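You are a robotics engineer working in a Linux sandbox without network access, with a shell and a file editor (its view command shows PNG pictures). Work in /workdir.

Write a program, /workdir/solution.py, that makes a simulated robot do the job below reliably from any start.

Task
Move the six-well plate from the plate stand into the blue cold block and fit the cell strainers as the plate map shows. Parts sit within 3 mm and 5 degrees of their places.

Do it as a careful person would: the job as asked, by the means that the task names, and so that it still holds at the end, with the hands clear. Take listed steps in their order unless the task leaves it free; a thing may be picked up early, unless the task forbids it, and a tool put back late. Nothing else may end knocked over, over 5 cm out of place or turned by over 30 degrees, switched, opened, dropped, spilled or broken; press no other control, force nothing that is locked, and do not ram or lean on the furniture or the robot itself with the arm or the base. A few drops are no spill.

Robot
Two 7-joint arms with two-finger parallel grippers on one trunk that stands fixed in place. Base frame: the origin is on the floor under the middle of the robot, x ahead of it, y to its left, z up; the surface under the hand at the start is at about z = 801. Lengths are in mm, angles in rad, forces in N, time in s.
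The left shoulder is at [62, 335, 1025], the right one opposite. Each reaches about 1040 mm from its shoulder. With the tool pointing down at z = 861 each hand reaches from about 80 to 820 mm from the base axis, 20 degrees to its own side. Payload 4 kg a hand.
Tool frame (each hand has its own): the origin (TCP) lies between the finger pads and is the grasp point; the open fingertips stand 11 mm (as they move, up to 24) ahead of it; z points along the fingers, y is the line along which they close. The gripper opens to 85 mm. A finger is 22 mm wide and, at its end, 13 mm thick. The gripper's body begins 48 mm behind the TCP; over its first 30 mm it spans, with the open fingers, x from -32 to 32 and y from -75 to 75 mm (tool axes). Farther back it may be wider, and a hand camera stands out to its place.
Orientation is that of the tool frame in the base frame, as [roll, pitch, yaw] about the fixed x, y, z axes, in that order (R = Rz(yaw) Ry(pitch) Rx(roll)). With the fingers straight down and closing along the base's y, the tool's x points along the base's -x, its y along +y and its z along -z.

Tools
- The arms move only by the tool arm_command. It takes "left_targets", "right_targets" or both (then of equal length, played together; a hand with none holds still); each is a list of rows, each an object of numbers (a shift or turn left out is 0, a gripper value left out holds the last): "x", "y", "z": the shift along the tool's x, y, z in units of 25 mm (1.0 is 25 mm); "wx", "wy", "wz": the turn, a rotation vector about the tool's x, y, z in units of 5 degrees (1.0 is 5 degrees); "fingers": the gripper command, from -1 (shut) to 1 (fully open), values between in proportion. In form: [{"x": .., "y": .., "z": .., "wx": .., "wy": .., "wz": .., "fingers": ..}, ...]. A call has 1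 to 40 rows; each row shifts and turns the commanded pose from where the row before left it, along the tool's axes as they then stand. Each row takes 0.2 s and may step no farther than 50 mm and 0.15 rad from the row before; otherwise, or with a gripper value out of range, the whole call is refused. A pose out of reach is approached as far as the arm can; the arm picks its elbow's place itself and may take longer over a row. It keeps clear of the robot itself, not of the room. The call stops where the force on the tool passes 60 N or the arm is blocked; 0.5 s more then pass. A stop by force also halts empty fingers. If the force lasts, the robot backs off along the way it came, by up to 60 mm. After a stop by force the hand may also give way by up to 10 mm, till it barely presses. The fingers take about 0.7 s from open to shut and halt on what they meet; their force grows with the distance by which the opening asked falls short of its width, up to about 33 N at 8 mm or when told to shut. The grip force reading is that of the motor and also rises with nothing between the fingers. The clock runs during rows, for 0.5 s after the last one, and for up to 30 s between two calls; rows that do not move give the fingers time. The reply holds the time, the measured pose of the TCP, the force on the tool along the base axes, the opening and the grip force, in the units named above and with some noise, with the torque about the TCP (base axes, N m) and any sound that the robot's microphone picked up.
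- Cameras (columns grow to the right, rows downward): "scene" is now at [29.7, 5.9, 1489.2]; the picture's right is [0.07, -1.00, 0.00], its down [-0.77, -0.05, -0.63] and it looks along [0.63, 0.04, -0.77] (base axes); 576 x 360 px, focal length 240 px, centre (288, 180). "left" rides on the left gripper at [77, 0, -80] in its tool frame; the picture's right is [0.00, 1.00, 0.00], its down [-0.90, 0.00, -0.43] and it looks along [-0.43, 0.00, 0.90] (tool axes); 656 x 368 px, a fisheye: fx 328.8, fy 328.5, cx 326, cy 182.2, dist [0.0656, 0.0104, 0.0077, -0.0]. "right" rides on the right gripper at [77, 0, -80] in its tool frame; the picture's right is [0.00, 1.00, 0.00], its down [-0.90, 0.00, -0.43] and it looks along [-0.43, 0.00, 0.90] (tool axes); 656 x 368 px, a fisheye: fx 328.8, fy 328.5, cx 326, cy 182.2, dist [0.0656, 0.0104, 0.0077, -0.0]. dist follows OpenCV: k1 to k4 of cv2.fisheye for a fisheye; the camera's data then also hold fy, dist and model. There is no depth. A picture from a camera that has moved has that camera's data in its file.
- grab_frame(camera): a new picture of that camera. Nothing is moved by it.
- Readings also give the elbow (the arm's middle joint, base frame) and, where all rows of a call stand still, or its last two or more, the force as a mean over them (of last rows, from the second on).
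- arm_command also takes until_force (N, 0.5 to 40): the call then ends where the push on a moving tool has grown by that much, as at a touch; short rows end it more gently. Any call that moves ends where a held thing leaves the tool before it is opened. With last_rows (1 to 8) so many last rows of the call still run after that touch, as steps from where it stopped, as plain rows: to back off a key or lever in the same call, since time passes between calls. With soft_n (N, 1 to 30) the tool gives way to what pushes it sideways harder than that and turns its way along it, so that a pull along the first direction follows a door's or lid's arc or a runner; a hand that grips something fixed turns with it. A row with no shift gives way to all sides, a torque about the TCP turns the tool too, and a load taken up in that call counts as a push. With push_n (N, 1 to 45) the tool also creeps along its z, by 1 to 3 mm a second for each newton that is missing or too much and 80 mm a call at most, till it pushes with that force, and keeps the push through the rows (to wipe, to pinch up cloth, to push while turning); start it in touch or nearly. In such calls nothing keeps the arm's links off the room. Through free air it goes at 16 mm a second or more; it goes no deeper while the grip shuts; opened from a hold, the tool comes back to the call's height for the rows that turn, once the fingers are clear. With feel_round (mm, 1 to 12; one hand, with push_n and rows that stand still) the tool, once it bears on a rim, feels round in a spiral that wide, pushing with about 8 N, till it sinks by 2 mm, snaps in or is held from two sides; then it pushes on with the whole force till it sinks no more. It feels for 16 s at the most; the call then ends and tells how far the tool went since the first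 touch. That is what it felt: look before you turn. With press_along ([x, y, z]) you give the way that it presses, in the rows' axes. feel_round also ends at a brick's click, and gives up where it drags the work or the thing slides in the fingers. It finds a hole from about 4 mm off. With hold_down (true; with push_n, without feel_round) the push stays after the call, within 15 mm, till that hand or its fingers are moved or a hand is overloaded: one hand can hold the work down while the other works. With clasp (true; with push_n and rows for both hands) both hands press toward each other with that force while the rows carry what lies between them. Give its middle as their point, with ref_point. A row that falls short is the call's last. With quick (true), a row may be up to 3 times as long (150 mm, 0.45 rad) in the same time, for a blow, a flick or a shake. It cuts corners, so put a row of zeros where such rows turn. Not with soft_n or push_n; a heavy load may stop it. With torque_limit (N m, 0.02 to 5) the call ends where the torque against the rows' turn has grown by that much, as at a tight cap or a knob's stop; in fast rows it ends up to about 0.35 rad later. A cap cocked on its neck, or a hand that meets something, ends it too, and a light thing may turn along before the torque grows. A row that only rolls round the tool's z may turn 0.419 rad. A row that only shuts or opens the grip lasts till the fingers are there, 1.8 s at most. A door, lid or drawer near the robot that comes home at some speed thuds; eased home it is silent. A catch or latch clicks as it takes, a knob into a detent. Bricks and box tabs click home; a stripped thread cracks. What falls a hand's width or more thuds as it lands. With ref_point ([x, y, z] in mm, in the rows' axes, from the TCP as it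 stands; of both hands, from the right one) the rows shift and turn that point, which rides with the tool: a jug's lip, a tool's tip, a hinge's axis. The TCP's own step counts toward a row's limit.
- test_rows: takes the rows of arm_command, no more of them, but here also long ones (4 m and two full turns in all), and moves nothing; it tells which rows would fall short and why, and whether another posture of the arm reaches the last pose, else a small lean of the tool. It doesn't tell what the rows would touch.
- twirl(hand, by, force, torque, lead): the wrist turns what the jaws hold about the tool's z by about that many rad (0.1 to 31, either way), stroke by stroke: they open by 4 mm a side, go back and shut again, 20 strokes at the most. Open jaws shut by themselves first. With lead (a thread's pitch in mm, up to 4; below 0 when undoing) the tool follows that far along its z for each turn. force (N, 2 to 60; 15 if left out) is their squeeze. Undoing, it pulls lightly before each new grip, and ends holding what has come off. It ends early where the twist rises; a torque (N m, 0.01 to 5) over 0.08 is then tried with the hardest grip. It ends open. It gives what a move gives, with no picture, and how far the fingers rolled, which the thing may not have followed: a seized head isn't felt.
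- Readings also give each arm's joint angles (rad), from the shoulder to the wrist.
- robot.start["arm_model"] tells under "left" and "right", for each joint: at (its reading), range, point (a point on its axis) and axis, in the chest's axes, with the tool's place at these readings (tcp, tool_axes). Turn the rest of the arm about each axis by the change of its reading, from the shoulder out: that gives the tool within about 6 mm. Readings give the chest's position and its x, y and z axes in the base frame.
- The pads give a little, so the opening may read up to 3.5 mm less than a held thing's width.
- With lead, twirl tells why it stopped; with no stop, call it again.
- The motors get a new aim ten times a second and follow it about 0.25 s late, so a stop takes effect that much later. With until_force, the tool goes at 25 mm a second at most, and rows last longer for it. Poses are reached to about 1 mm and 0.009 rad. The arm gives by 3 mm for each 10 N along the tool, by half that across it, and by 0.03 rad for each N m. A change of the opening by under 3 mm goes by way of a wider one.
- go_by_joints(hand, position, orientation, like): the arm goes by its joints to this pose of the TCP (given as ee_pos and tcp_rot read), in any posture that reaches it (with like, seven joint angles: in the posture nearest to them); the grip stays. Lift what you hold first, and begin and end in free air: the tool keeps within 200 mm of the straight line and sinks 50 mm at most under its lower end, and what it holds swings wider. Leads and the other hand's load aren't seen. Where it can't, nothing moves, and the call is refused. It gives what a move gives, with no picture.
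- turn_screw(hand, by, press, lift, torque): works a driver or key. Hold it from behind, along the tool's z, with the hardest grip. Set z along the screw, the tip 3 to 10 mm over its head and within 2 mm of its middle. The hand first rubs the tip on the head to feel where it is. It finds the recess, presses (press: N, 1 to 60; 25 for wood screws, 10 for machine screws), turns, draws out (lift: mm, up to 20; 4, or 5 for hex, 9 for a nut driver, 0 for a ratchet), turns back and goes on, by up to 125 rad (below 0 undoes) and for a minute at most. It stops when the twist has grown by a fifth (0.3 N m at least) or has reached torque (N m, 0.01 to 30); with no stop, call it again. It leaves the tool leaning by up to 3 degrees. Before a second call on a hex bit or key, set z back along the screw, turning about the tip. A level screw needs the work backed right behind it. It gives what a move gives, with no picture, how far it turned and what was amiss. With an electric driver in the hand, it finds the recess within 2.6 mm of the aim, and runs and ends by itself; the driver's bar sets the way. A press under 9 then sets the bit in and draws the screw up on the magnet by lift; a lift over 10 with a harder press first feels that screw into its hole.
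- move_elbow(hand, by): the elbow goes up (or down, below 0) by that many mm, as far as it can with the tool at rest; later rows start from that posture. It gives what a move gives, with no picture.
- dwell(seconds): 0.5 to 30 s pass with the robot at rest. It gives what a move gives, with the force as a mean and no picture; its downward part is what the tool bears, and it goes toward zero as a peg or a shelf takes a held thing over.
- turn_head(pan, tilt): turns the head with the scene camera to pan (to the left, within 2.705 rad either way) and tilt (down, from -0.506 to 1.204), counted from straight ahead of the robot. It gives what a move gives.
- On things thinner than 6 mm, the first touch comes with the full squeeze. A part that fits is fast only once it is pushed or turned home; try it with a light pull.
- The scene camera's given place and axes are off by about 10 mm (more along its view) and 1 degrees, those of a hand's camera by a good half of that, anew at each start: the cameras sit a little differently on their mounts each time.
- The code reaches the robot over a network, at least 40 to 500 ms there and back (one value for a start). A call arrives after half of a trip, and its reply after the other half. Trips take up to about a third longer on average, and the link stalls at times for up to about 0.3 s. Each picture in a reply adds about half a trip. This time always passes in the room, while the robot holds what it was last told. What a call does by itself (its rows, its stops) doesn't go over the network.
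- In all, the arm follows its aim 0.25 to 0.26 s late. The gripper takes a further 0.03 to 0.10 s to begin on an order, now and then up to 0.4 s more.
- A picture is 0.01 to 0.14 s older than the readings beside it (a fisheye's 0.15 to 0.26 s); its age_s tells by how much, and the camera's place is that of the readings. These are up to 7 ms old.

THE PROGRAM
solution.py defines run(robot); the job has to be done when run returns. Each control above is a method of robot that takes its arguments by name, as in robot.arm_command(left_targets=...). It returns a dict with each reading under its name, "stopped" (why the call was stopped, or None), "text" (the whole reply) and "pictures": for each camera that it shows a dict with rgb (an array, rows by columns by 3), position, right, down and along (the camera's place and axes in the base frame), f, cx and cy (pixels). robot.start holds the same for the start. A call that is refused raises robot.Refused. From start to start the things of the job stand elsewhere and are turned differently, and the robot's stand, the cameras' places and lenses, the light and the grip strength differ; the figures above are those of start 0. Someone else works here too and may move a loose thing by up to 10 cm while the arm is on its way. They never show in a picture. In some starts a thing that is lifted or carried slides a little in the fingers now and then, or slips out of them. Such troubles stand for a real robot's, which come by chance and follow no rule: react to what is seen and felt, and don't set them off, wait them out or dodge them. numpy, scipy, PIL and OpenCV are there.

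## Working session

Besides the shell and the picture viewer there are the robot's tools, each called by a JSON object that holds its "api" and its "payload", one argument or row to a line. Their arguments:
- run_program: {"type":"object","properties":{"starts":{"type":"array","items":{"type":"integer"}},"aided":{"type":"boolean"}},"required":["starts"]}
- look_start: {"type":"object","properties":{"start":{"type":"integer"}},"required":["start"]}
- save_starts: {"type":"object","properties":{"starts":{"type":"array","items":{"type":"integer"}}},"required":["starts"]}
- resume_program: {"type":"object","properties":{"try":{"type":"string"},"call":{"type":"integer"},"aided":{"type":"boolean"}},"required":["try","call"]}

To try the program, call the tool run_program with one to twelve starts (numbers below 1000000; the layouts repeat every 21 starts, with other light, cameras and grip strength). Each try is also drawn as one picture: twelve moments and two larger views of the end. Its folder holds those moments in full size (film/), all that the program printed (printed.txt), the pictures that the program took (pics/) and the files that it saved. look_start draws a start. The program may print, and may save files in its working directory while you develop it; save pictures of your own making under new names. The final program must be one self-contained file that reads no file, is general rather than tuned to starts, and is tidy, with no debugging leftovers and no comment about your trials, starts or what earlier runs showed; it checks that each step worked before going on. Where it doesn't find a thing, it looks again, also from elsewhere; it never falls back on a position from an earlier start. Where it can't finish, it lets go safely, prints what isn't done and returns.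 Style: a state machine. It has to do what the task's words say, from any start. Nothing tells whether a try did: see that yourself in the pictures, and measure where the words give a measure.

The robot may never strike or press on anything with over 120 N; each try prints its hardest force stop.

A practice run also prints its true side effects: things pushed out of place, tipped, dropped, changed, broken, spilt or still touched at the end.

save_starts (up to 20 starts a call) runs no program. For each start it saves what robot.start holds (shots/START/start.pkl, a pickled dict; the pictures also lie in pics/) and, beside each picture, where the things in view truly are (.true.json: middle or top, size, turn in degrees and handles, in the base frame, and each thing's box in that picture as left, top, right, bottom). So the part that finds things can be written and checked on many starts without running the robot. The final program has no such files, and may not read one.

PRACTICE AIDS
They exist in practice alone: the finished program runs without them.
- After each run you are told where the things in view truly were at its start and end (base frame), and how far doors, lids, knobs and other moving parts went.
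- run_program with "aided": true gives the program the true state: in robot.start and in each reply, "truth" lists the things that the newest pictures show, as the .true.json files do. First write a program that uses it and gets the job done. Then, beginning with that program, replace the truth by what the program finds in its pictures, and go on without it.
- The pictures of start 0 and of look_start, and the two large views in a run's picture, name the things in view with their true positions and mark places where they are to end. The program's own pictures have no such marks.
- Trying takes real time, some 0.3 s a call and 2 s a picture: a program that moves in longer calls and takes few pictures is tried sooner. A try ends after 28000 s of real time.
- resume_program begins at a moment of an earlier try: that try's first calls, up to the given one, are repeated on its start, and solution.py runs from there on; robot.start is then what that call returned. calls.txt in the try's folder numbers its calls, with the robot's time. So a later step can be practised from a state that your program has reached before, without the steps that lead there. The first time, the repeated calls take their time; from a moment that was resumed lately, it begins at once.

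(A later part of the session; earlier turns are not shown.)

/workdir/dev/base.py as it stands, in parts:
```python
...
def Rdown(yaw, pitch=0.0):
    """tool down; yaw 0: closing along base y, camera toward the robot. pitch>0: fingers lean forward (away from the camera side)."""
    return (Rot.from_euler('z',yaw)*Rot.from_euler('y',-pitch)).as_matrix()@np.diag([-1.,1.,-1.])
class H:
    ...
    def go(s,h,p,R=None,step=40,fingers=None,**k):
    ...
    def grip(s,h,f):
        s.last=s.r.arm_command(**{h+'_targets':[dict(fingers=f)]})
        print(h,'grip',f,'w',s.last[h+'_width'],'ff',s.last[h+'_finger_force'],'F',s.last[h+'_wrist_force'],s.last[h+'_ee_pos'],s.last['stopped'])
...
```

View /workdir/pics/z.png

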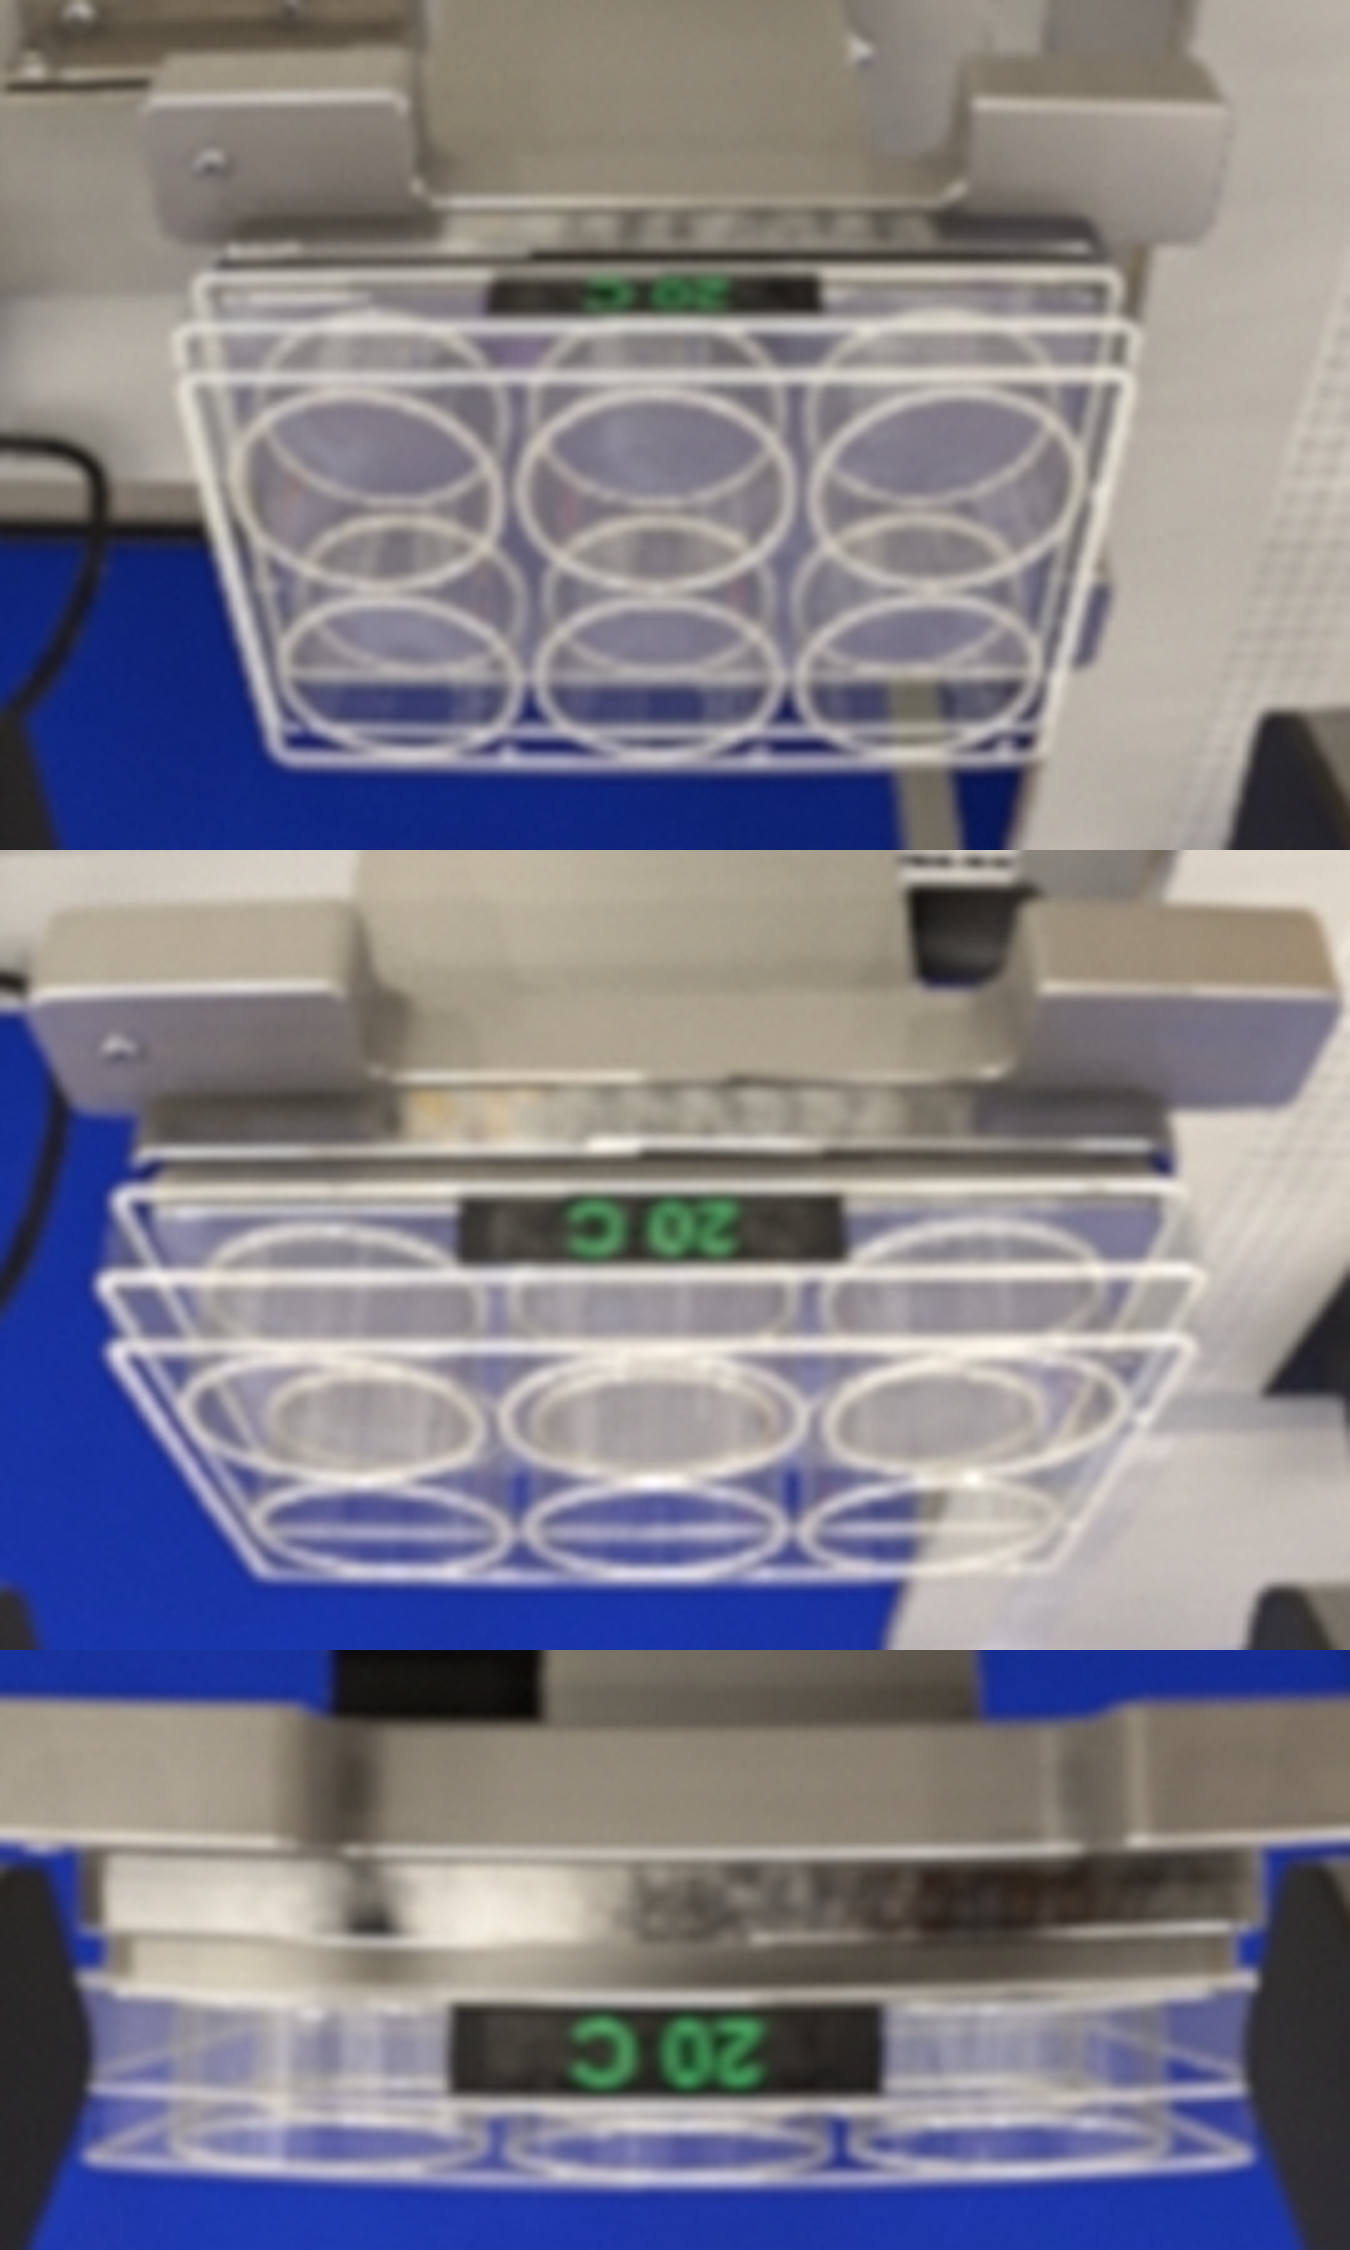

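View /workdir/runs/004_start0/film.png

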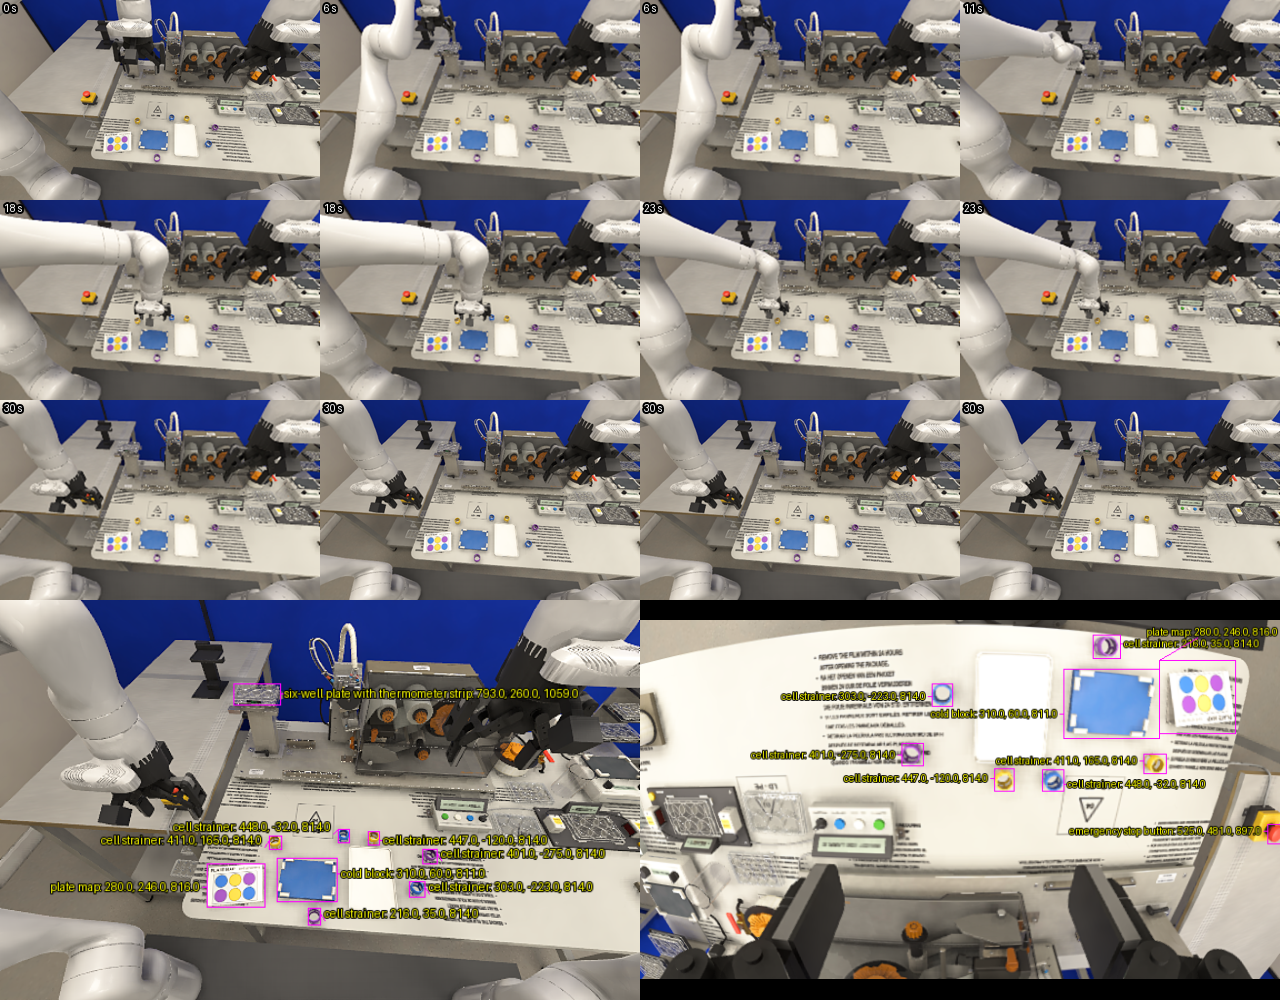

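```bash
cd /workdir; grep -n "out of reach\|short by" -r runs/004_start0/printed.txt; python3 - <<'E'
import pickle
for n in ['a2','a4','a5','b1','b5']:
    d=pickle.load(open(f'/workdir/runs/004_start0/{n}.pkl','rb'))
    s=d['state']; print(n,s['left_ee_pos'],s['left_tcp_rot'],s['left_joint angles'],s['left_elbow']); print([l for l in s['text'].split('\n') if 'hand' in l or 'allow' in l]); print(s.keys())
print(d['truth'], d['taken'], d['text'])
E
cat dev/base.py > solution.py; cat >> solution.py <<'E'
def Rz(a): return Rot.from_euler('z',a).as_matrix()
def Rt(yaw,lean):
    """camera toward the direction yaw, fingers leaning toward it by lean"""
    return Rdown(yaw+math.pi,-lean)
def run(robot):
    h=H(robot)
    T=robot.start['truth']
    pl=[t for t in T if t['name'].startswith('six')][0]
    P=np.array(pl['centre']); a=math.radians(pl['yaw']+90)
    B=P-Rz(a)@np.array([483,200,0.]); B[2]=815
    def snap(c,n):
        h.last=robot.dwell(seconds=0.5); h.snap(c,n); print(n,h.last.get(c+'_joint angles'),h.last.get(c+'_elbow'))
    h.go('right',[300,-450,1150],Rdown(-0.5))
    for i,(yaw,lean,z,dx,dy) in enumerate([(0,0,1050,0,60),(0.8,0.2,980,0,100),(1.6,-0.1,1000,30,60),(2.4,-0.3,950,0,100),(3.14+a,-0.1,1000,0,60),(3.14+a,-0.2,890,0,0)]):
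        h.go('left',[B[0]+dx,B[1]+dy,z],Rdown(yaw,lean)); snap('left','lc%d'%i)
    h.go('left',[400,250,1100],Rt(a,0.3))
    for i,(back,up,lean,dy) in enumerate([(300,100,1.0,0),(200,120,0.9,0),(120,100,0.7,0),(90,60,0.55,0),(90,60,0.55,50),(90,60,0.55,-40),(45,35,0.55,0)]):
        h.go('left',P+Rz(a)@np.array([-back,dy,up]),Rt(a,lean)); snap('left','p%d'%i)
    h.go('left',P+Rz(a)@np.array([-250,0,100]),Rt(a,0.6))
    h.go('left',[300,450,1150],Rt(a,0.2))
    snap('scene','s0')
    for i,(yaw,lean,z,dx,dy) in enumerate([(0,0,1050,0,-60),(-0.8,0.2,980,0,-100),(-1.6,-0.1,1000,30,-60),(-2.4,-0.3,950,0,-100),(-3.14+a,-0.1,1000,0,-60),(-3.14+a,-0.2,890,0,0)]):
        h.go('right',[B[0]+dx,B[1]+dy,z],Rdown(yaw,lean)); snap('right','rc%d'%i)
    for i,f in enumerate([0.5,0,-0.3,-1,1]):
        h.grip('right',f); snap('right','rg%d'%i)
    for i,t in enumerate([t for t in T if t['name'].startswith('cell')]):
        c=np.array(t['centre']); yaw=math.atan2(c[1]+335,c[0]-62)
        h.go('right',c+[0,0,80],Rt(yaw,0.2)); snap('right','st%d'%i)
E
```

```text
12:left hand out of reach, approached as far as the arm can: row 7 (row 7: joint 6 at its end (1 is at the shoulder); short by 31.0 mm and 0.017 rad)
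a2 [713.5, 259.8, 1170.7] [-3.136, 0.244, -3.142] [0.112, 0.867, -0.072, 0.12, 0.091, 1.911, 3.032] [378.1, 300.8, 1295.1]
['left hand out of reach, approached as far as the arm can: row 1 (row 1: joint 7 at its end (1 is at the shoulder); short by 13.0 mm and 0.035 rad)', "left joints allow a turn about the tool's z of: [0.0, -6.109]"]
dict_keys(['stopped', 'text', 't', 'left_ee_pos', 'left_tcp_rot', 'left_wrist_force', 'left_torque', 'left_width', 'left_finger_force', 'left_joint angles', 'left_elbow', 'left hand out of reach, approached as far as the arm can', 'right_ee_pos', 'right_tcp_rot', 'right_wrist_force', 'right_torque', 'right_width', 'right_finger_force', 'right_joint angles', 'right_elbow', "left joints allow a turn about the tool's z of", 'chest position', 'chest axes', 'head pan, tilt', 'truth'])
a4 [697.7, 259.3, 1128.9] [3.14, 0.601, -3.141] [0.017, 0.389, -0.206, 1.288, 0.237, 0.888, 2.862] [220.9, 333.0, 1414.7]
["left joints allow a turn about the tool's z of: [0.349, -6.283]"]
dict_keys(['stopped', 'text', 't', 'left_ee_pos', 'left_tcp_rot', 'left_wrist_force', 'left_torque', 'left_width', 'left_finger_force', 'left_joint angles', 'left_elbow', 'right_ee_pos', 'right_tcp_rot', 'right_wrist_force', 'right_torque', 'right_width', 'right_finger_force', 'right_joint angles', 'right_elbow', "left joints allow a turn about the tool's z of", 'chest position', 'chest axes', 'head pan, tilt', 'truth'])
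a5 [689.2, 260.7, 1050.5] [-3.14, 0.901, -3.136] [0.356, 0.328, 0.236, 1.859, 0.688, 0.094, 2.311] [189.0, 285.5, 1427.0]
["left joints allow a turn about the tool's z of: [1.222, -6.283]"]
dict_keys(['stopped', 'text', 't', 'left_ee_pos', 'left_tcp_rot', 'left_wrist_force', 'left_torque', 'left_width', 'left_finger_force', 'left_joint angles', 'left_elbow', 'right_ee_pos', 'right_tcp_rot', 'right_wrist_force', 'right_torque', 'right_width', 'right_finger_force', 'right_joint angles', 'right_elbow', "left joints allow a turn about the tool's z of", 'chest position', 'chest axes', 'head pan, tilt', 'truth'])
b1 [310.7, 61.7, 871.2] [-3.14, 0.0, 3.14] [0.48, 0.428, -0.443, 2.018, 0.26, 0.75, 2.063] [216.9, 256.5, 1406.3]
["left joints allow a turn about the tool's z of: [1.92, -6.283]"]
dict_keys(['stopped', 'text', 't', 'left_ee_pos', 'left_tcp_rot', 'left_wrist_force', 'left_torque', 'left_width', 'left_finger_force', 'left_joint angles', 'left_elbow', 'right_ee_pos', 'right_tcp_rot', 'right_wrist_force', 'right_torque', 'right_width', 'right_finger_force', 'right_joint angles', 'right_elbow', "left joints allow a turn about the tool's z of", 'chest position', 'chest axes', 'head pan, tilt', 'truth'])
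b5 [368.5, 165.8, 853.2] [3.138, 0.501, -3.138] [1.531, 0.44, 0.967, 2.527, 0.754, -0.066, 1.691] [75.3, 147.9, 1403.6]
['left hand out of reach, approached as far as the arm can: row 5 (row 5: joint 4 at its end (1 is at the shoulder); short by 9.0 mm and 0.105 rad)', "left joints allow a turn about the tool's z of: [1.92, -6.283]"]
dict_keys(['stopped', 'text', 't', 'left_ee_pos', 'left_tcp_rot', 'left_wrist_force', 'left_torque', 'left_width', 'left_finger_force', 'left_joint angles', 'left_elbow', 'left hand out of reach, approached as far as the arm can', 'right_ee_pos', 'right_tcp_rot', 'right_wrist_force', 'right_torque', 'right_width', 'right_finger_force', 'right_joint angles', 'right_elbow', "left joints allow a turn about the tool's z of", 'chest position', 'chest axes', 'head pan, tilt', 'truth'])
[{'name': 'six-well plate with thermometer strip', 'centre': [793.0, 260.0, 1059.0], 'size': [128.0, 86.0, 20.0], 'yaw': -90.0, 'tilt': 0, 'foot_top_z': [1048.0, 1069.0]}, {'name': 'cell strainer', 'centre': [448.0, -32.0, 814.0], 'size': [31.0, 31.0, 29.0], 'yaw': -32.0, 'tilt': 0, 'foot_top_z': [800.0, 829.0]}, {'name': 'cell strainer', 'centre': [303.0, -223.0, 814.0], 'size': [31.0, 31.0, 29.0], 'yaw': 50.0, 'tilt': 0, 'foot_top_z': [800.0, 829.0]}, {'name': 'cell strainer', 'centre': [411.0, 165.0, 814.0], 'size': [31.0, 31.0, 29.0], 'yaw': 117.0, 'tilt': 0, 'foot_top_z': [800.0, 829.0]}, {'name': 'cell strainer', 'centre': [447.0, -120.0, 814.0], 'size': [31.0, 31.0, 29.0], 'yaw': 11.0, 'tilt': 0, 'foot_top_z': [800.0, 829.0]}, {'name': 'cell strainer', 'centre': [216.0, 35.0, 814.0], 'size': [31.0, 31.0, 29.0], 'yaw': 87.0, 'tilt': 0, 'foot_top_z': [800.0, 829.0]}, {'name': 'cell strainer', 'centre': [401.0, -275.0, 814.0], 'size': [31.0, 31.0, 29.0], 'yaw':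 -39.0, 'tilt': 0, 'foot_top_z': [800.0, 829.0]}, {'name': 'plate map', 'centre': [280.0, 246.0, 816.0], 'size': [140.0, 92.0, 32.0], 'yaw': -81.0, 'tilt': 0, 'foot_top_z': [800.0, 832.0]}, {'name': 'cold block', 'centre': [310.0, 60.0, 811.0], 'size': [148.0, 104.0, 23.0], 'yaw': -90.0, 'tilt': 0, 'foot_top_z': [800.0, 823.0]}, {'name': 'strainer tray', 'centre': [329.0, -110.0, 804.0], 'size': [122.0, 184.0, 9.0], 'yaw': -90.0, 'tilt': 0, 'foot_top_z': [800.0, 809.0]}, {'name': 'emergency stop button', 'centre': [525.0, 481.0, 897.0], 'handles': [[525.0, 481.0, 904.0]], 'moves': 'slides', 'axis': [0.0, 0.0, -1.0], 'now': 0.0, 'shut_open': [0.0, 6.0]}, {'name': 'front foot clamp lever', 'centre': [756.0, 261.0, 850.0], 'handles': [[749.0, 280.0, 857.0]], 'moves': 'turns', 'axis': [0.0, 0.0, 1.0], 'pivot': [759.0, 253.0, 834.0], 'now': 0.0, 'shut_open': [0.0, 80.0]}, {'name': 'plate stand column', 'centre': [790.0, 256.0, 916.0], 'handles': [[769.0, 256.0, 940.0]], 'moves': 'slides', 'axis': [0.0, -1.0, 0.0], 'now': 0.0, 'shut_open': [0.0, 10.0]}]  taken
```

{"api": "run_program", "payload": {
  "starts": [0,4,14,8],
  "aided": true
}}

```text
start 0: the program ran to its end; ended at 110 s after 96 calls; force stops 0; side effects: none; picture: runs/005_start0/film.png
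truly, at the start (base frame, mm): six-well plate with thermometer strip middle [793.0, 260.0, 1059.0], turned -90.0 degrees; cell strainer middle [448.0, -32.0, 814.0], turned -32.0 degrees; cell strainer middle [303.0, -223.0, 814.0], turned 50.0 degrees; cell strainer middle [411.0, 165.0, 814.0], turned 117.0 degrees; cell strainer middle [447.0, -120.0, 814.0], turned 11.0 degrees; cell strainer middle [216.0, 35.0, 814.0], turned 87.0 degrees; cell strainer middle [401.0, -275.0, 814.0], turned -39.0 degrees; cold block middle [310.0, 60.0, 811.0], turned -90.0 degrees; plate map middle [280.0, 246.0, 816.0], turned -81.0 degrees
truly, at the end (base frame, mm): six-well plate with thermometer strip middle [793.0, 260.0, 1059.0], turned -90.0 degrees; cell strainer middle [448.0, -32.0, 814.0], turned -32.0 degrees; cell strainer middle [303.0, -223.0, 814.0], turned 50.0 degrees; cell strainer middle [411.0, 165.0, 814.0], turned 117.0 degrees; cell strainer middle [447.0, -120.0, 814.0], turned 11.0 degrees; cell strainer middle [216.0, 35.0, 814.0], turned 87.0 degrees; cell strainer middle [401.0, -275.0, 814.0], turned -39.0 degrees; apply button middle [528.0, -339.0, 834.0], slid to -0.0 (shut 0.0, open 4.0); feed button middle [528.0, -376.0, 834.0], slid to -0.0 (shut 0.0, open 4.0); reset button middle [528.0, -414.0, 834.0], slid to -0.0 (shut 0.0, open 4.0); strainer tray middle [329.0, -110.0, 804.0], turned -90.0 degrees; labeller power switch middle [528.0, -451.0, 839.0], turned to 60.0 degrees (shut 0.0, open 60.0); well plate lid middle [520.0, -562.0, 817.0], turned -93.0 degrees; six-well plate middle [520.0, -562.0, 810.0], turned -93.0 degrees; emergency stop button middle [525.0, 481.0, 897.0], slid to 0.0 (shut 0.0, open 6.0); printer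 cover middle [723.0, -287.0, 1012.0], turned to -0.0 degrees (shut 0.0, open 165.0)
truly, parts that move: labeller power switch turns from 0 (shut) to 60 (open) degrees: 60 at the start, 60 to 60 on the way, 60 at the end; reset button slides from 0 (shut) to 4 (open) mm: -0 at the start, -0 to -0 on the way, -0 at the end; feed button slides from 0 (shut) to 4 (open) mm: -0 at the start, -0 to -0 on the way, -0 at the end; apply button slides from 0 (shut) to 4 (open) mm: -0 at the start, -0 to -0 on the way, -0 at the end; emergency stop button slides from 0 (shut) to 6 (open) mm: 0 at the start, 0 to 0 on the way, 0 at the end; plate stand nest slides from 0 (shut) to 25 (open) mm: -0 at the start, -0 to -0 on the way, -0 at the end; plate stand column slides from 0 (shut) to 10 (open) mm: 0 at the start, 0 to 0 on the way, 0 at the end; front foot clamp lever turns from 0 (shut) to 80 (open) degrees: 0 at the start, 0 to 0 on the way, 0 at the end
.8, 1429.9]
right go [310. -40. 950.] err [-0.6  0.3  1.2] rot [ 0.11  0.17 -0.32] F [1.0, -0.3, 0.9] w 85.2 None t 67.5 []
rc3 [0.983, 0.112, 0.099, 2.133, 0.051, 0.604, -0.185] [93.8, -292.5, 1440.0]
right go [ 310.    0. 1000.] err [ 0.1 -0.9 -0.7] rot [-0.02 -0.29 -0.21] F [0.8, -0.5, 0.8] w 85.2 None t 70.9 []
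rc4 [1.119, 0.251, 0.173, 1.73, 0.047, 1.103, -0.972] [110.8, -237.0, 1431.5]
right go [310.  60. 890.] err [ 0.4  0.8 -0.4] rot [-0.09  0.17  0.18] F [0.3, 0.2, 0.9] w 85.2 None t 73.8 []
rc5 [1.269, 0.483, 0.22, 1.803, 0.101, 0.773, -1.143] [123.3, -143.1, 1398.4]
right grip 0.5 w 64.3 ff 0.1 F [0.0, 0.2, 0.3] [310.3, 60.7, 889.4] None
rg0 [1.269, 0.483, 0.22, 1.803, 0.101, 0.773, -1.143] [123.3, -143.1, 1398.4]
right grip 0 w 42.3 ff 0.1 F [0.7, -0.7, 0.0] [310.3, 60.7, 889.4] None
rg1 [1.269, 0.483, 0.22, 1.803, 0.101, 0.773, -1.143] [123.3, -143.1, 1398.4]
right grip -0.3 w 30.4 ff 0.0 F [-1.1, -0.4, -0.4] [310.3, 60.7, 889.4] None
rg2 [1.269, 0.483, 0.22, 1.803, 0.101, 0.773, -1.143] [123.3, -143.1, 1398.4]
right grip -1 w 0.0 ff 24.6 F [0.0, -1.0, 0.0] [310.3, 60.7, 889.4] None
rg3 [1.269, 0.483, 0.22, 1.803, 0.101, 0.773, -1.143] [123.3, -143.1, 1398.4]
right grip 1 w 85.1 ff 0.2 F [0.1, 0.6, -0.3] [310.3, 60.7, 889.4] None
rg4 [1.269, 0.483, 0.22, 1.803, 0.101, 0.773, -1.143] [123.3, -143.1, 1398.4]
right go [448. -32. 894.] err [-0.9  0.9  0. ] rot [ 0.07 -0.24  0.07] F [-0.2, 1.1, 0.2] w 85.1 None t 89.8 []
st0 [0.602, 0.464, -0.075, 1.815, 0.061, 0.66, -0.047] [213.5, -229.1, 1402.0]
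right go [ 303. -223.  894.] err [-0.4 -3.5  0.5] rot [ 0.02 -0.12 -0.12] F [-0.2, 0.4, -0.6] w 85.1 None t 93.2 []
st1 [0.379, 0.023, -0.012, 2.456, -0.017, 0.464, 0.058] [71.2, -330.7, 1444.8]
right go [411. 165. 894.] err [ 0.9 -1.2  0. ] rot [-0.09  0.17 -0.18] F [-0.6, 0.0, 0.4] w 85.1 None t 97.5 []
st2 [0.843, 0.709, -0.185, 1.367, 0.157, 0.883, -0.103] [243.9, -129.0, 1345.0]
right go [ 447. -120.  894.] err [ 1.9  2.2 -1.3] rot [ 0.08 -0.09  0.22] F [0.4, -0.2, -0.3] w 85.1 None t 101.3 []
st3 [0.426, 0.386, -0.094, 1.96, 0.063, 0.597, -0.042] [205.5, -268.3, 1414.5]
right go [216.  35. 894.] err [-1.1  1.9  3.3] rot [ 0.02  0.21 -0.15] F [-0.4, 0.0, -0.2] w 85.1 None t 104.9 []
st4 [0.904, 0.312, -0.325, 2.082, 0.188, 0.571, -0.18] [142.9, -232.9, 1427.2]
right go [ 401. -275.  894.] err [ 1.1 -2.5 -1.6] rot [0.41 0.13 0.13] F [-0.1, -0.3, 0.2] w 85.1 None t 109.0 []
st5 [0.175, 0.199, 0.042, 2.248, -0.044, 0.496, 0.08] [144.6, -323.8, 1437.0]

start 4: the program ran to its end; ended at 86 s after 96 calls; force stops 0; side effects: none; picture: runs/005_start4/film.png
truly, at the start (base frame, mm): six-well plate with thermometer strip middle [695.0, 356.0, 1059.0], turned -45.0 degrees; cell strainer middle [784.0, -279.0, 814.0], turned -105.0 degrees; cell strainer middle [614.0, -101.0, 814.0], turned 134.0 degrees; cell strainer middle [571.0, -227.0, 818.0], turned 59.0 degrees; cell strainer middle [679.0, -378.0, 814.0], turned 176.0 degrees; cell strainer middle [584.0, -41.0, 814.0], turned -162.0 degrees; cell strainer middle [738.0, -314.0, 814.0], turned 60.0 degrees; emergency stop button middle [349.0, 322.0, 897.0], slid to 0.0 (shut 0.0, open 6.0); plate map middle [339.0, 18.0, 816.0], turned -41.0 degrees
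truly, at the end (base frame, mm): six-well plate with thermometer strip middle [695.0, 356.0, 1059.0], turned -45.0 degrees; cell strainer middle [614.0, -101.0, 814.0], turned 134.0 degrees; cell strainer middle [571.0, -227.0, 818.0], turned 59.0 degrees; cell strainer middle [679.0, -378.0, 814.0], turned 176.0 degrees; cell strainer middle [584.0, -41.0, 814.0], turned -162.0 degrees; cell strainer middle [738.0, -314.0, 814.0], turned 60.0 degrees; cold block middle [495.0, -127.0, 811.0], turned -45.0 degrees; strainer tray middle [618.0, -234.0, 804.0], turned -44.0 degrees; emergency stop button middle [349.0, 322.0, 897.0], slid to 0.0 (shut 0.0, open 6.0); plate map middle [339.0, 18.0, 816.0], turned -41.0 degrees; height clamp lever middle [662.0, 401.0, 978.0], turned to 0.0 degrees (shut 0.0, open 80.0); plate stand nest middle [694.0, 355.0, 1018.0], slid to -0.0 (shut 0.0, open 25.0)
truly, parts that move: emergency stop button slides from 0 (shut) to 6 (open) mm: 0 at the start, 0 to 0 on the way, 0 at the end; print head lever turns from 0 (shut) to 85 (open) degrees: -0 at the start, -0 to -0 on the way, -0 at the end; front foot clamp lever turns from 0 (shut) to 80 (open) degrees: 0 at the start, 0 to 0 on the way, 0 at the end; plate stand nest slides from 0 (shut) to 25 (open) mm: -0 at the start, -0 to -0 on the way, -0 at the end; plate stand column slides from 0 (shut) to 10 (open) mm: 0 at the start, 0 to 0 on the way, 0 at the end; wing screw turns from 0 (shut) to 180 (open) degrees: 0 at the start, 0 to 0 on the way, 0 at the end; print head slides from 0 (shut) to 10 (open) mm: -0 at the start, -0 to -0 on the way, -0 at the end; pinch roller lever turns from 0 (shut) to 50 (open) degrees: 0 at the start, 0 to 0 on the way, 0 at the end
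[]
rc3 [-2.196, -1.388, -0.869, 1.679, -1.274, 2.039, -3.061] [295.5, 10.0, 1095.4]
right go [ 494.9 -187.  1000. ] err [ -1.7 -42.  -20. ] rot [-18.47   0.13  86.94] F [-0.3, 0.3, 0.5] w 85.3 None t 59.4 []
rc4 [-2.199, -1.396, -0.857, 1.681, -1.278, 2.051, -3.065] [301.4, 11.7, 1092.8]
right go [ 494.9 -127.   890. ] err [  -1.7 -103.    89. ] rot [-24.65   0.25  86.4 ] F [-0.5, 0.5, 0.1] w 85.3 None t 61.4 []
rc5 [-2.201, -1.396, -0.859, 1.684, -1.278, 2.049, -3.061] [298.6, 11.0, 1092.1]
right grip 0.5 w 64.0 ff 0.0 F [0.3, 0.2, -0.4] [493.2, -229.9, 979.1] None
rg0 [-2.201, -1.396, -0.859, 1.684, -1.278, 2.049, -3.061] [298.6, 11.0, 1092.1]
right grip 0 w 42.1 ff 0.1 F [0.3, -0.3, 0.0] [493.2, -229.9, 979.1] None
rg1 [-2.201, -1.396, -0.859, 1.684, -1.278, 2.049, -3.061] [298.6, 11.0, 1092.1]
right grip -0.3 w 30.0 ff 0.1 F [0.2, 0.1, 0.1] [493.2, -229.9, 979.1] None
rg2 [-2.201, -1.396, -0.859, 1.684, -1.278, 2.049, -3.061] [298.6, 11.0, 1092.1]
right grip -1 w 0.0 ff 31.2 F [0.0, -0.5, 0.0] [493.2, -229.9, 979.1] None
rg3 [-2.201, -1.396, -0.859, 1.684, -1.278, 2.049, -3.061] [298.6, 11.0, 1092.1]
right grip 1 w 85.2 ff 0.0 F [0.7, -1.1, -0.2] [493.2, -229.9, 979.1] None
rg4 [-2.201, -1.396, -0.859, 1.684, -1.278, 2.049, -3.061] [298.6, 11.0, 1092.1]
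right go [ 784. -279.  894.] err [-290.6   47.6   85. ] rot [-26.11   9.22 125.68] F [-0.7, -0.7, -0.6] w 85.2 None t 74.8 []
st0 [-2.203, -1.396, -0.86, 1.691, -1.281, 2.047, -3.061] [300.5, 11.6, 1095.0]
right go [ 614. -101.  894.] err [-120.6 -130.3   83.5] rot [-25.63   4.89 107.74] F [0.1, -0.1, -0.2] w 85.2 None t 76.8 []
st1 [-2.203, -1.398, -0.86, 1.693, -1.281, 2.046, -3.061] [300.5, 11.6, 1095.0]
right go [ 571. -227.  898.] err [-78.6  -5.2  79.7] rot [-25.62   7.24 118.06] F [0.7, 0.4, -0.1] w 85.2 None t 78.7 []
st2 [-2.204, -1.395, -0.862, 1.696, -1.281, 2.047, -3.063] [299.2, 9.7, 1092.8]
right go [ 679. -378.  894.] err [-186.6  144.5   83.6] rot [-25.92  11.39 133.78] F [-0.3, -0.1, -0.5] w 85.2 None t 80.6 []
st3 [-2.206, -1.395, -0.864, 1.698, -1.279, 2.046, -3.06] [302.1, 6.9, 1094.8]
right go [584. -41. 894.] err [ -91.5 -192.7   82.7] rot [-25.55   2.95 100.52] F [-0.1, -0.4, 0.0] w 85.2 None t 82.5 []
st4 [-2.203, -1.398, -0.86, 1.707, -1.285, 2.04, -3.067] [300.9, 10.1, 1090.4]
right go [ 738. -314.  894.] err [-245.6   79.4   82.5] rot [-26.01   9.12 127.59] F [0.0, -0.9, -0.8] w 85.2 None t 84.4 []
st5 [-2.206, -1.393, -0.866, 1.71, -1.285, 2.042, -3.061] [300.6, 8.0, 1096.0]

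start 14: the program ran to its end; ended at 95 s after 96 calls; force stops 0; side effects: none; picture: runs/005_start14/film.png
truly, at the start (base frame, mm): six-well plate with thermometer strip middle [843.0, 210.0, 1059.0], turned -90.0 degrees; cell strainer middle [497.0, -273.0, 814.0], turned 112.0 degrees; cell strainer middle [386.0, -273.0, 814.0], turned -128.0 degrees; cell strainer middle [467.0, -7.0, 814.0], turned 60.0 degrees; cell strainer middle [380.0, -135.0, 818.0], turned 135.0 degrees; cell strainer middle [497.0, -72.0, 814.0], turned 120.0 degrees; cell strainer middle [356.0, -195.0, 818.0], turned -176.0 degrees; cold block middle [360.0, 10.0, 811.0], turned -90.0 degrees; strainer tray middle [379.0, -160.0, 804.0], turned -90.0 degrees; plate map middle [457.0, 202.0, 816.0], turned -88.0 degrees
truly, at the end (base frame, mm): six-well plate with thermometer strip middle [843.0, 210.0, 1059.0], turned -90.0 degrees; cell strainer middle [497.0, -273.0, 814.0], turned 112.0 degrees; cell strainer middle [386.0, -273.0, 814.0], turned -128.0 degrees; cell strainer middle [467.0, -7.0, 814.0], turned 60.0 degrees; cell strainer middle [380.0, -135.0, 818.0], turned 135.0 degrees; cell strainer middle [497.0, -72.0, 814.0], turned 120.0 degrees; cell strainer middle [356.0, -195.0, 818.0], turned -176.0 degrees; strainer tray middle [379.0, -160.0, 804.0], turned -90.0 degrees; cold block middle [360.0, 10.0, 811.0], turned -90.0 degrees; apply button middle [578.0, -389.0, 834.0], slid to -0.0 (shut 0.0, open 4.0); feed button middle [578.0, -426.0, 834.0], slid to -0.0 (shut 0.0, open 4.0); reset button middle [578.0, -464.0, 834.0], slid to -0.0 (shut 0.0, open 4.0); emergency stop button middle [575.0, 431.0, 897.0],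 slid to 0.0 (shut 0.0, open 6.0); labeller power switch middle [578.0, -501.0, 839.0], turned to 60.0 degrees (shut 0.0, open 60.0); print head lever middle [750.0, -158.0, 994.0], turned to -0.0 degrees (shut 0.0, open 85.0); plate map middle [457.0, 202.0, 816.0], turned -88.0 degrees
truly, parts that move: labeller power switch turns from 0 (shut) to 60 (open) degrees: 60 at the start, 60 to 60 on the way, 60 at the end; reset button slides from 0 (shut) to 4 (open) mm: -0 at the start, -0 to -0 on the way, -0 at the end; feed button slides from 0 (shut) to 4 (open) mm: -0 at the start, -0 to -0 on the way, -0 at the end; apply button slides from 0 (shut) to 4 (open) mm: -0 at the start, -0 to -0 on the way, -0 at the end; emergency stop button slides from 0 (shut) to 6 (open) mm: 0 at the start, 0 to 0 on the way, 0 at the end; print head lever turns from 0 (shut) to 85 (open) degrees: -0 at the start, -0 to -0 on the way, -0 at the end; plate stand nest slides from 0 (shut) to 25 (open) mm: -0 at the start, -0 to -0 on the way, -0 at the end; plate stand column slides from 0 (shut) to 10 (open) mm: 0 at the start, 0 to 0 on the way, 0 at the end
1.504] [85.1, -100.7, 1377.7]
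right go [360. -90. 950.] err [ 0.7 -0.6  0.2] rot [ 0.38  0.04 -0.17] F [0.0, -0.6, 0.3] w 85.2 None t 59.7 []
rc3 [1.833, 0.572, 1.724, 2.164, -0.916, 1.002, 1.08] [10.5, -100.6, 1372.8]
right go [ 360.  -50. 1000.] err [ 0.4 -0.4  0. ] rot [-0.09  0.11 -0.1 ] F [0.4, 0.6, 1.2] w 85.2 None t 63.1 []
rc4 [1.772, 0.661, 1.614, 1.77, -0.663, 1.344, -0.044] [19.0, -71.2, 1353.9]
right go [360.  10. 890.] err [ 1.4  0.8 -1.3] rot [-0.2  -0.34 -0.02] F [0.0, 0.0, 0.3] w 85.2 None t 65.6 []
rc5 [1.707, 0.691, 1.169, 1.887, -0.67, 0.874, -0.269] [32.2, -58.8, 1344.0]
right grip 0.5 w 64.2 ff 0.1 F [0.0, 0.8, -0.3] [361.1, 11.1, 889.0] None
rg0 [1.707, 0.691, 1.169, 1.887, -0.67, 0.874, -0.269] [32.2, -58.8, 1344.0]
right grip 0 w 42.4 ff 0.1 F [0.8, 0.4, -0.3] [361.1, 11.1, 889.0] None
rg1 [1.707, 0.691, 1.169, 1.887, -0.67, 0.874, -0.269] [32.2, -58.8, 1344.0]
right grip -0.3 w 30.0 ff 0.0 F [-0.1, -0.1, 0.0] [361.1, 11.1, 889.0] None
rg2 [1.707, 0.691, 1.169, 1.887, -0.67, 0.874, -0.269] [32.2, -58.8, 1344.0]
right grip -1 w 0.0 ff 24.6 F [-0.3, 0.5, -0.3] [361.1, 11.1, 889.0] None
rg3 [1.707, 0.691, 1.169, 1.887, -0.67, 0.874, -0.269] [32.2, -58.8, 1344.0]
right grip 1 w 85.0 ff 0.1 F [-0.3, -0.4, 0.0] [361.1, 11.1, 889.0] None
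rg4 [1.707, 0.691, 1.169, 1.887, -0.67, 0.874, -0.269] [32.2, -58.8, 1344.0]
right go [ 497. -273.  894.] err [-1.  -1.   0.3] rot [ 0.04  0.35 -0.07] F [0.1, 0.0, 1.4] w 85.0 None t 80.4 []
st0 [0.815, 0.501, 0.965, 1.99, -0.67, 0.759, 0.663] [208.2, -186.2, 1390.5]
right go [ 386. -273.  894.] err [ 0.5  0.1 -1.1] rot [ 0.15 -0.32 -0.1 ] F [-0.7, 0.3, -0.2] w 85.0 None t 82.9 []
st1 [1.079, 0.258, 1.105, 2.316, -0.52, 0.56, 0.599] [123.9, -236.2, 1430.5]
right go [467.  -7. 894.] err [-0.4  0.2  0.5] rot [-0.08 -0.14  0.39] F [0.7, -0.9, -0.3] w 85.0 None t 86.0 []
st2 [1.19, 0.613, 0.81, 1.737, -0.644, 0.84, 0.572] [156.8, -103.5, 1366.4]
right go [ 380. -135.  898.] err [-0.4 -0.4  0.8] rot [-0.15  0.18 -0.26] F [-0.9, 0.4, 0.4] w 85.0 None t 88.8 []
st3 [1.307, 0.332, 0.965, 2.175, -0.517, 0.639, 0.56] [105.6, -194.1, 1421.9]
right go [497. -72. 894.] err [ 0.3  0.7 -1.1] rot [-0.1   0.34  0.26] F [0.4, 0.3, 0.9] w 85.0 None t 91.3 []
st4 [1.073, 0.604, 0.831, 1.773, -0.653, 0.833, 0.59] [182.0, -118.7, 1370.7]
right go [ 356. -195.  898.] err [-0.4  0.2  1.4] rot [ 0.02 -0.25 -0.16] F [-0.9, -0.4, 0.3] w 85.0 None t 94.2 []
st5 [1.354, 0.213, 1.093, 2.32, -0.414, 0.557, 0.485] [88.4, -240.0, 1435.1]

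start 8: the program ran to its end; ended at 108 s after 96 calls; force stops 0; side effects: none; picture: runs/005_start8/film.png
truly, at the start (base frame, mm): six-well plate with thermometer strip middle [730.0, 321.0, 1059.0], turned -45.0 degrees; cell strainer middle [592.0, -39.0, 814.0], turned -154.0 degrees; cell strainer middle [762.0, -342.0, 814.0], turned 107.0 degrees; cell strainer middle [632.0, -130.0, 814.0], turned -164.0 degrees; cell strainer middle [729.0, -405.0, 814.0], turned -11.0 degrees; cell strainer middle [583.0, -355.0, 814.0], turned 117.0 degrees; cell strainer middle [656.0, -254.0, 818.0], turned -133.0 degrees; emergency stop button middle [385.0, 287.0, 897.0], slid to 0.0 (shut 0.0, open 6.0); plate map middle [384.0, -36.0, 816.0], turned -27.0 degrees
truly, at the end (base frame, mm): six-well plate with thermometer strip middle [730.0, 321.0, 1059.0], turned -45.0 degrees; cell strainer middle [592.0, -39.0, 814.0], turned -154.0 degrees; cell strainer middle [762.0, -342.0, 814.0], turned 107.0 degrees; cell strainer middle [632.0, -130.0, 814.0], turned -164.0 degrees; cell strainer middle [729.0, -405.0, 814.0], turned -11.0 degrees; cell strainer middle [583.0, -355.0, 814.0], turned 117.0 degrees; cell strainer middle [656.0, -254.0, 818.0], turned -133.0 degrees; strainer tray middle [664.0, -269.0, 804.0], turned -45.0 degrees; cold block middle [530.0, -162.0, 811.0], turned -45.0 degrees; emergency stop button middle [385.0, 287.0, 897.0], slid to 0.0 (shut 0.0, open 6.0); apply button middle [967.0, -290.0, 834.0], slid to -0.0 (shut 0.0, open 4.0); feed button middle [993.0, -317.0, 834.0], slid to -0.0 (shut 0.0, open 4.0); plate map middle [384.0, -36.0, 816.0], turned -27.0 degrees; reset button middle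 [1020.0, -343.0, 834.0], slid to -0.0 (shut 0.0, open 4.0); print head lever middle [925.0, -5.0, 994.0], turned to -0.0 degrees (shut 0.0, open 85.0); labeller power switch middle [1046.0, -369.0, 839.0], turned to 60.0 degrees (shut 0.0, open 60.0)
truly, parts that move: emergency stop button slides from 0 (shut) to 6 (open) mm: 0 at the start, 0 to 0 on the way, 0 at the end; print head lever turns from 0 (shut) to 85 (open) degrees: -0 at the start, -0 to -0 on the way, -0 at the end; front foot clamp lever turns from 0 (shut) to 80 (open) degrees: 0 at the start, 0 to 0 on the way, 0 at the end; plate stand nest slides from 0 (shut) to 25 (open) mm: -0 at the start, -0 to -0 on the way, -0 at the end; plate stand column slides from 0 (shut) to 10 (open) mm: 0 at the start, 0 to 0 on the way, 0 at the end; wing screw turns from 0 (shut) to 180 (open) degrees: 0 at the start, 0 to 0 on the way, 0 at the end; height clamp lever turns from 0 (shut) to 80 (open) degrees: 0 at the start, 0 to 0 on the way, 0 at the end; applicator swing arm turns from 0 (shut) to 104 (open) degrees: -0 at the start, -0 to -0 on the way, -0 at the end
o [ 529.9 -262.   950. ] err [ 0.  -0.9  0. ] rot [ 0.26 -0.15 -0.24] F [0.6, -0.7, -0.7] w 84.7 None t 67.6 []
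rc3 [2.538, -0.424, 2.372, 1.843, 0.157, 0.744, 0.553] [207.5, -412.0, 1409.4]
right go [ 529.9 -222.  1000. ] err [-0.4  2.2  0.2] rot [0.02 0.1  0.01] F [-0.2, 0.9, -0.2] w 84.7 None t 70.2 []
rc4 [2.817, -0.459, 2.433, 1.541, 0.271, 1.164, 0.37] [241.0, -374.6, 1407.1]
right go [ 529.9 -162.   890. ] err [-0.2 -0.  -0.9] rot [-0.06  0.18  0.42] F [-0.9, -0.7, -0.3] w 84.7 None t 73.2 []
rc5 [2.873, -0.613, 2.381, 1.78, 0.48, 0.757, 0.11] [294.0, -376.7, 1371.1]
right grip 0.5 w 64.4 ff 0.0 F [0.2, -0.2, -0.8] [530.0, -162.2, 889.4] None
rg0 [2.873, -0.613, 2.381, 1.78, 0.48, 0.757, 0.11] [293.0, -381.5, 1371.7]
right grip 0 w 42.3 ff 0.1 F [-0.4, 0.5, 1.7] [530.0, -162.2, 889.4] None
rg1 [2.873, -0.613, 2.381, 1.78, 0.48, 0.757, 0.11] [293.0, -381.5, 1371.7]
right grip -0.3 w 29.9 ff 0.0 F [1.2, -0.4, 0.4] [530.0, -162.2, 889.4] None
rg2 [2.873, -0.613, 2.381, 1.78, 0.48, 0.757, 0.11] [293.0, -381.5, 1371.7]
right grip -1 w 0.0 ff 17.8 F [0.2, 0.1, 0.0] [530.0, -162.2, 889.4] None
rg3 [2.873, -0.613, 2.381, 1.78, 0.48, 0.757, 0.11] [293.0, -381.5, 1371.7]
right grip 1 w 84.9 ff 0.1 F [0.2, -0.3, 0.3] [530.0, -162.3, 889.4] None
rg4 [2.873, -0.613, 2.381, 1.78, 0.48, 0.757, 0.11] [293.0, -381.5, 1371.7]
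right go [592. -39. 894.] err [ 0.7 -3.2  0.1] rot [ 0.16 -0.11 -0.23] F [-0.2, 1.0, 0.0] w 84.9 None t 89.7 []
st0 [3.061, -0.939, 2.04, 1.417, 0.967, 1.126, -0.611] [395.2, -341.5, 1275.7]
right go [ 762. -342.  894.] err [-1.3  3.2  0.1] rot [-0.03  0.34 -0.24] F [-0.7, 0.3, 0.3] w 84.9 None t 93.6 []
st1 [2.758, -1.093, 2.121, 0.93, 0.944, 1.293, -0.4] [411.0, -452.0, 1221.4]
right go [ 632. -130.  894.] err [ 1.4 -2.8  0.1] rot [ 0.01 -0.12 -0.02] F [-0.6, -0.9, 0.9] w 84.9 None t 97.1 []
st2 [2.899, -0.948, 2.037, 1.403, 0.965, 1.136, -0.602] [393.7, -396.1, 1275.0]
right go [ 729. -405.  894.] err [-0.3  2.5 -0.3] rot [0.05 0.17 0.27] F [0.6, 0.5, -0.9] w 84.9 None t 100.9 []
st3 [2.599, -1.035, 2.119, 1.096, 0.932, 1.225, -0.461] [371.8, -505.5, 1244.0]
right go [ 583. -355.  894.] err [-3.  -2.1  1.1] rot [ 0.08 -0.23 -0.19] F [-0.6, -0.3, -0.3] w 84.9 None t 103.8 []
st4 [2.391, -0.778, 2.04, 1.728, 0.902, 0.972, -0.698] [280.6, -519.3, 1326.8]
right go [ 656. -254.  898.] err [ 2.  -1.5 -1.5] rot [ 0.03  0.06 -0.14] F [0.6, -0.5, 0.3] w 84.9 None t 107.0 []
st5 [2.693, -0.927, 2.056, 1.414, 0.944, 1.127, -0.6] [366.2, -458.5, 1280.4]
```

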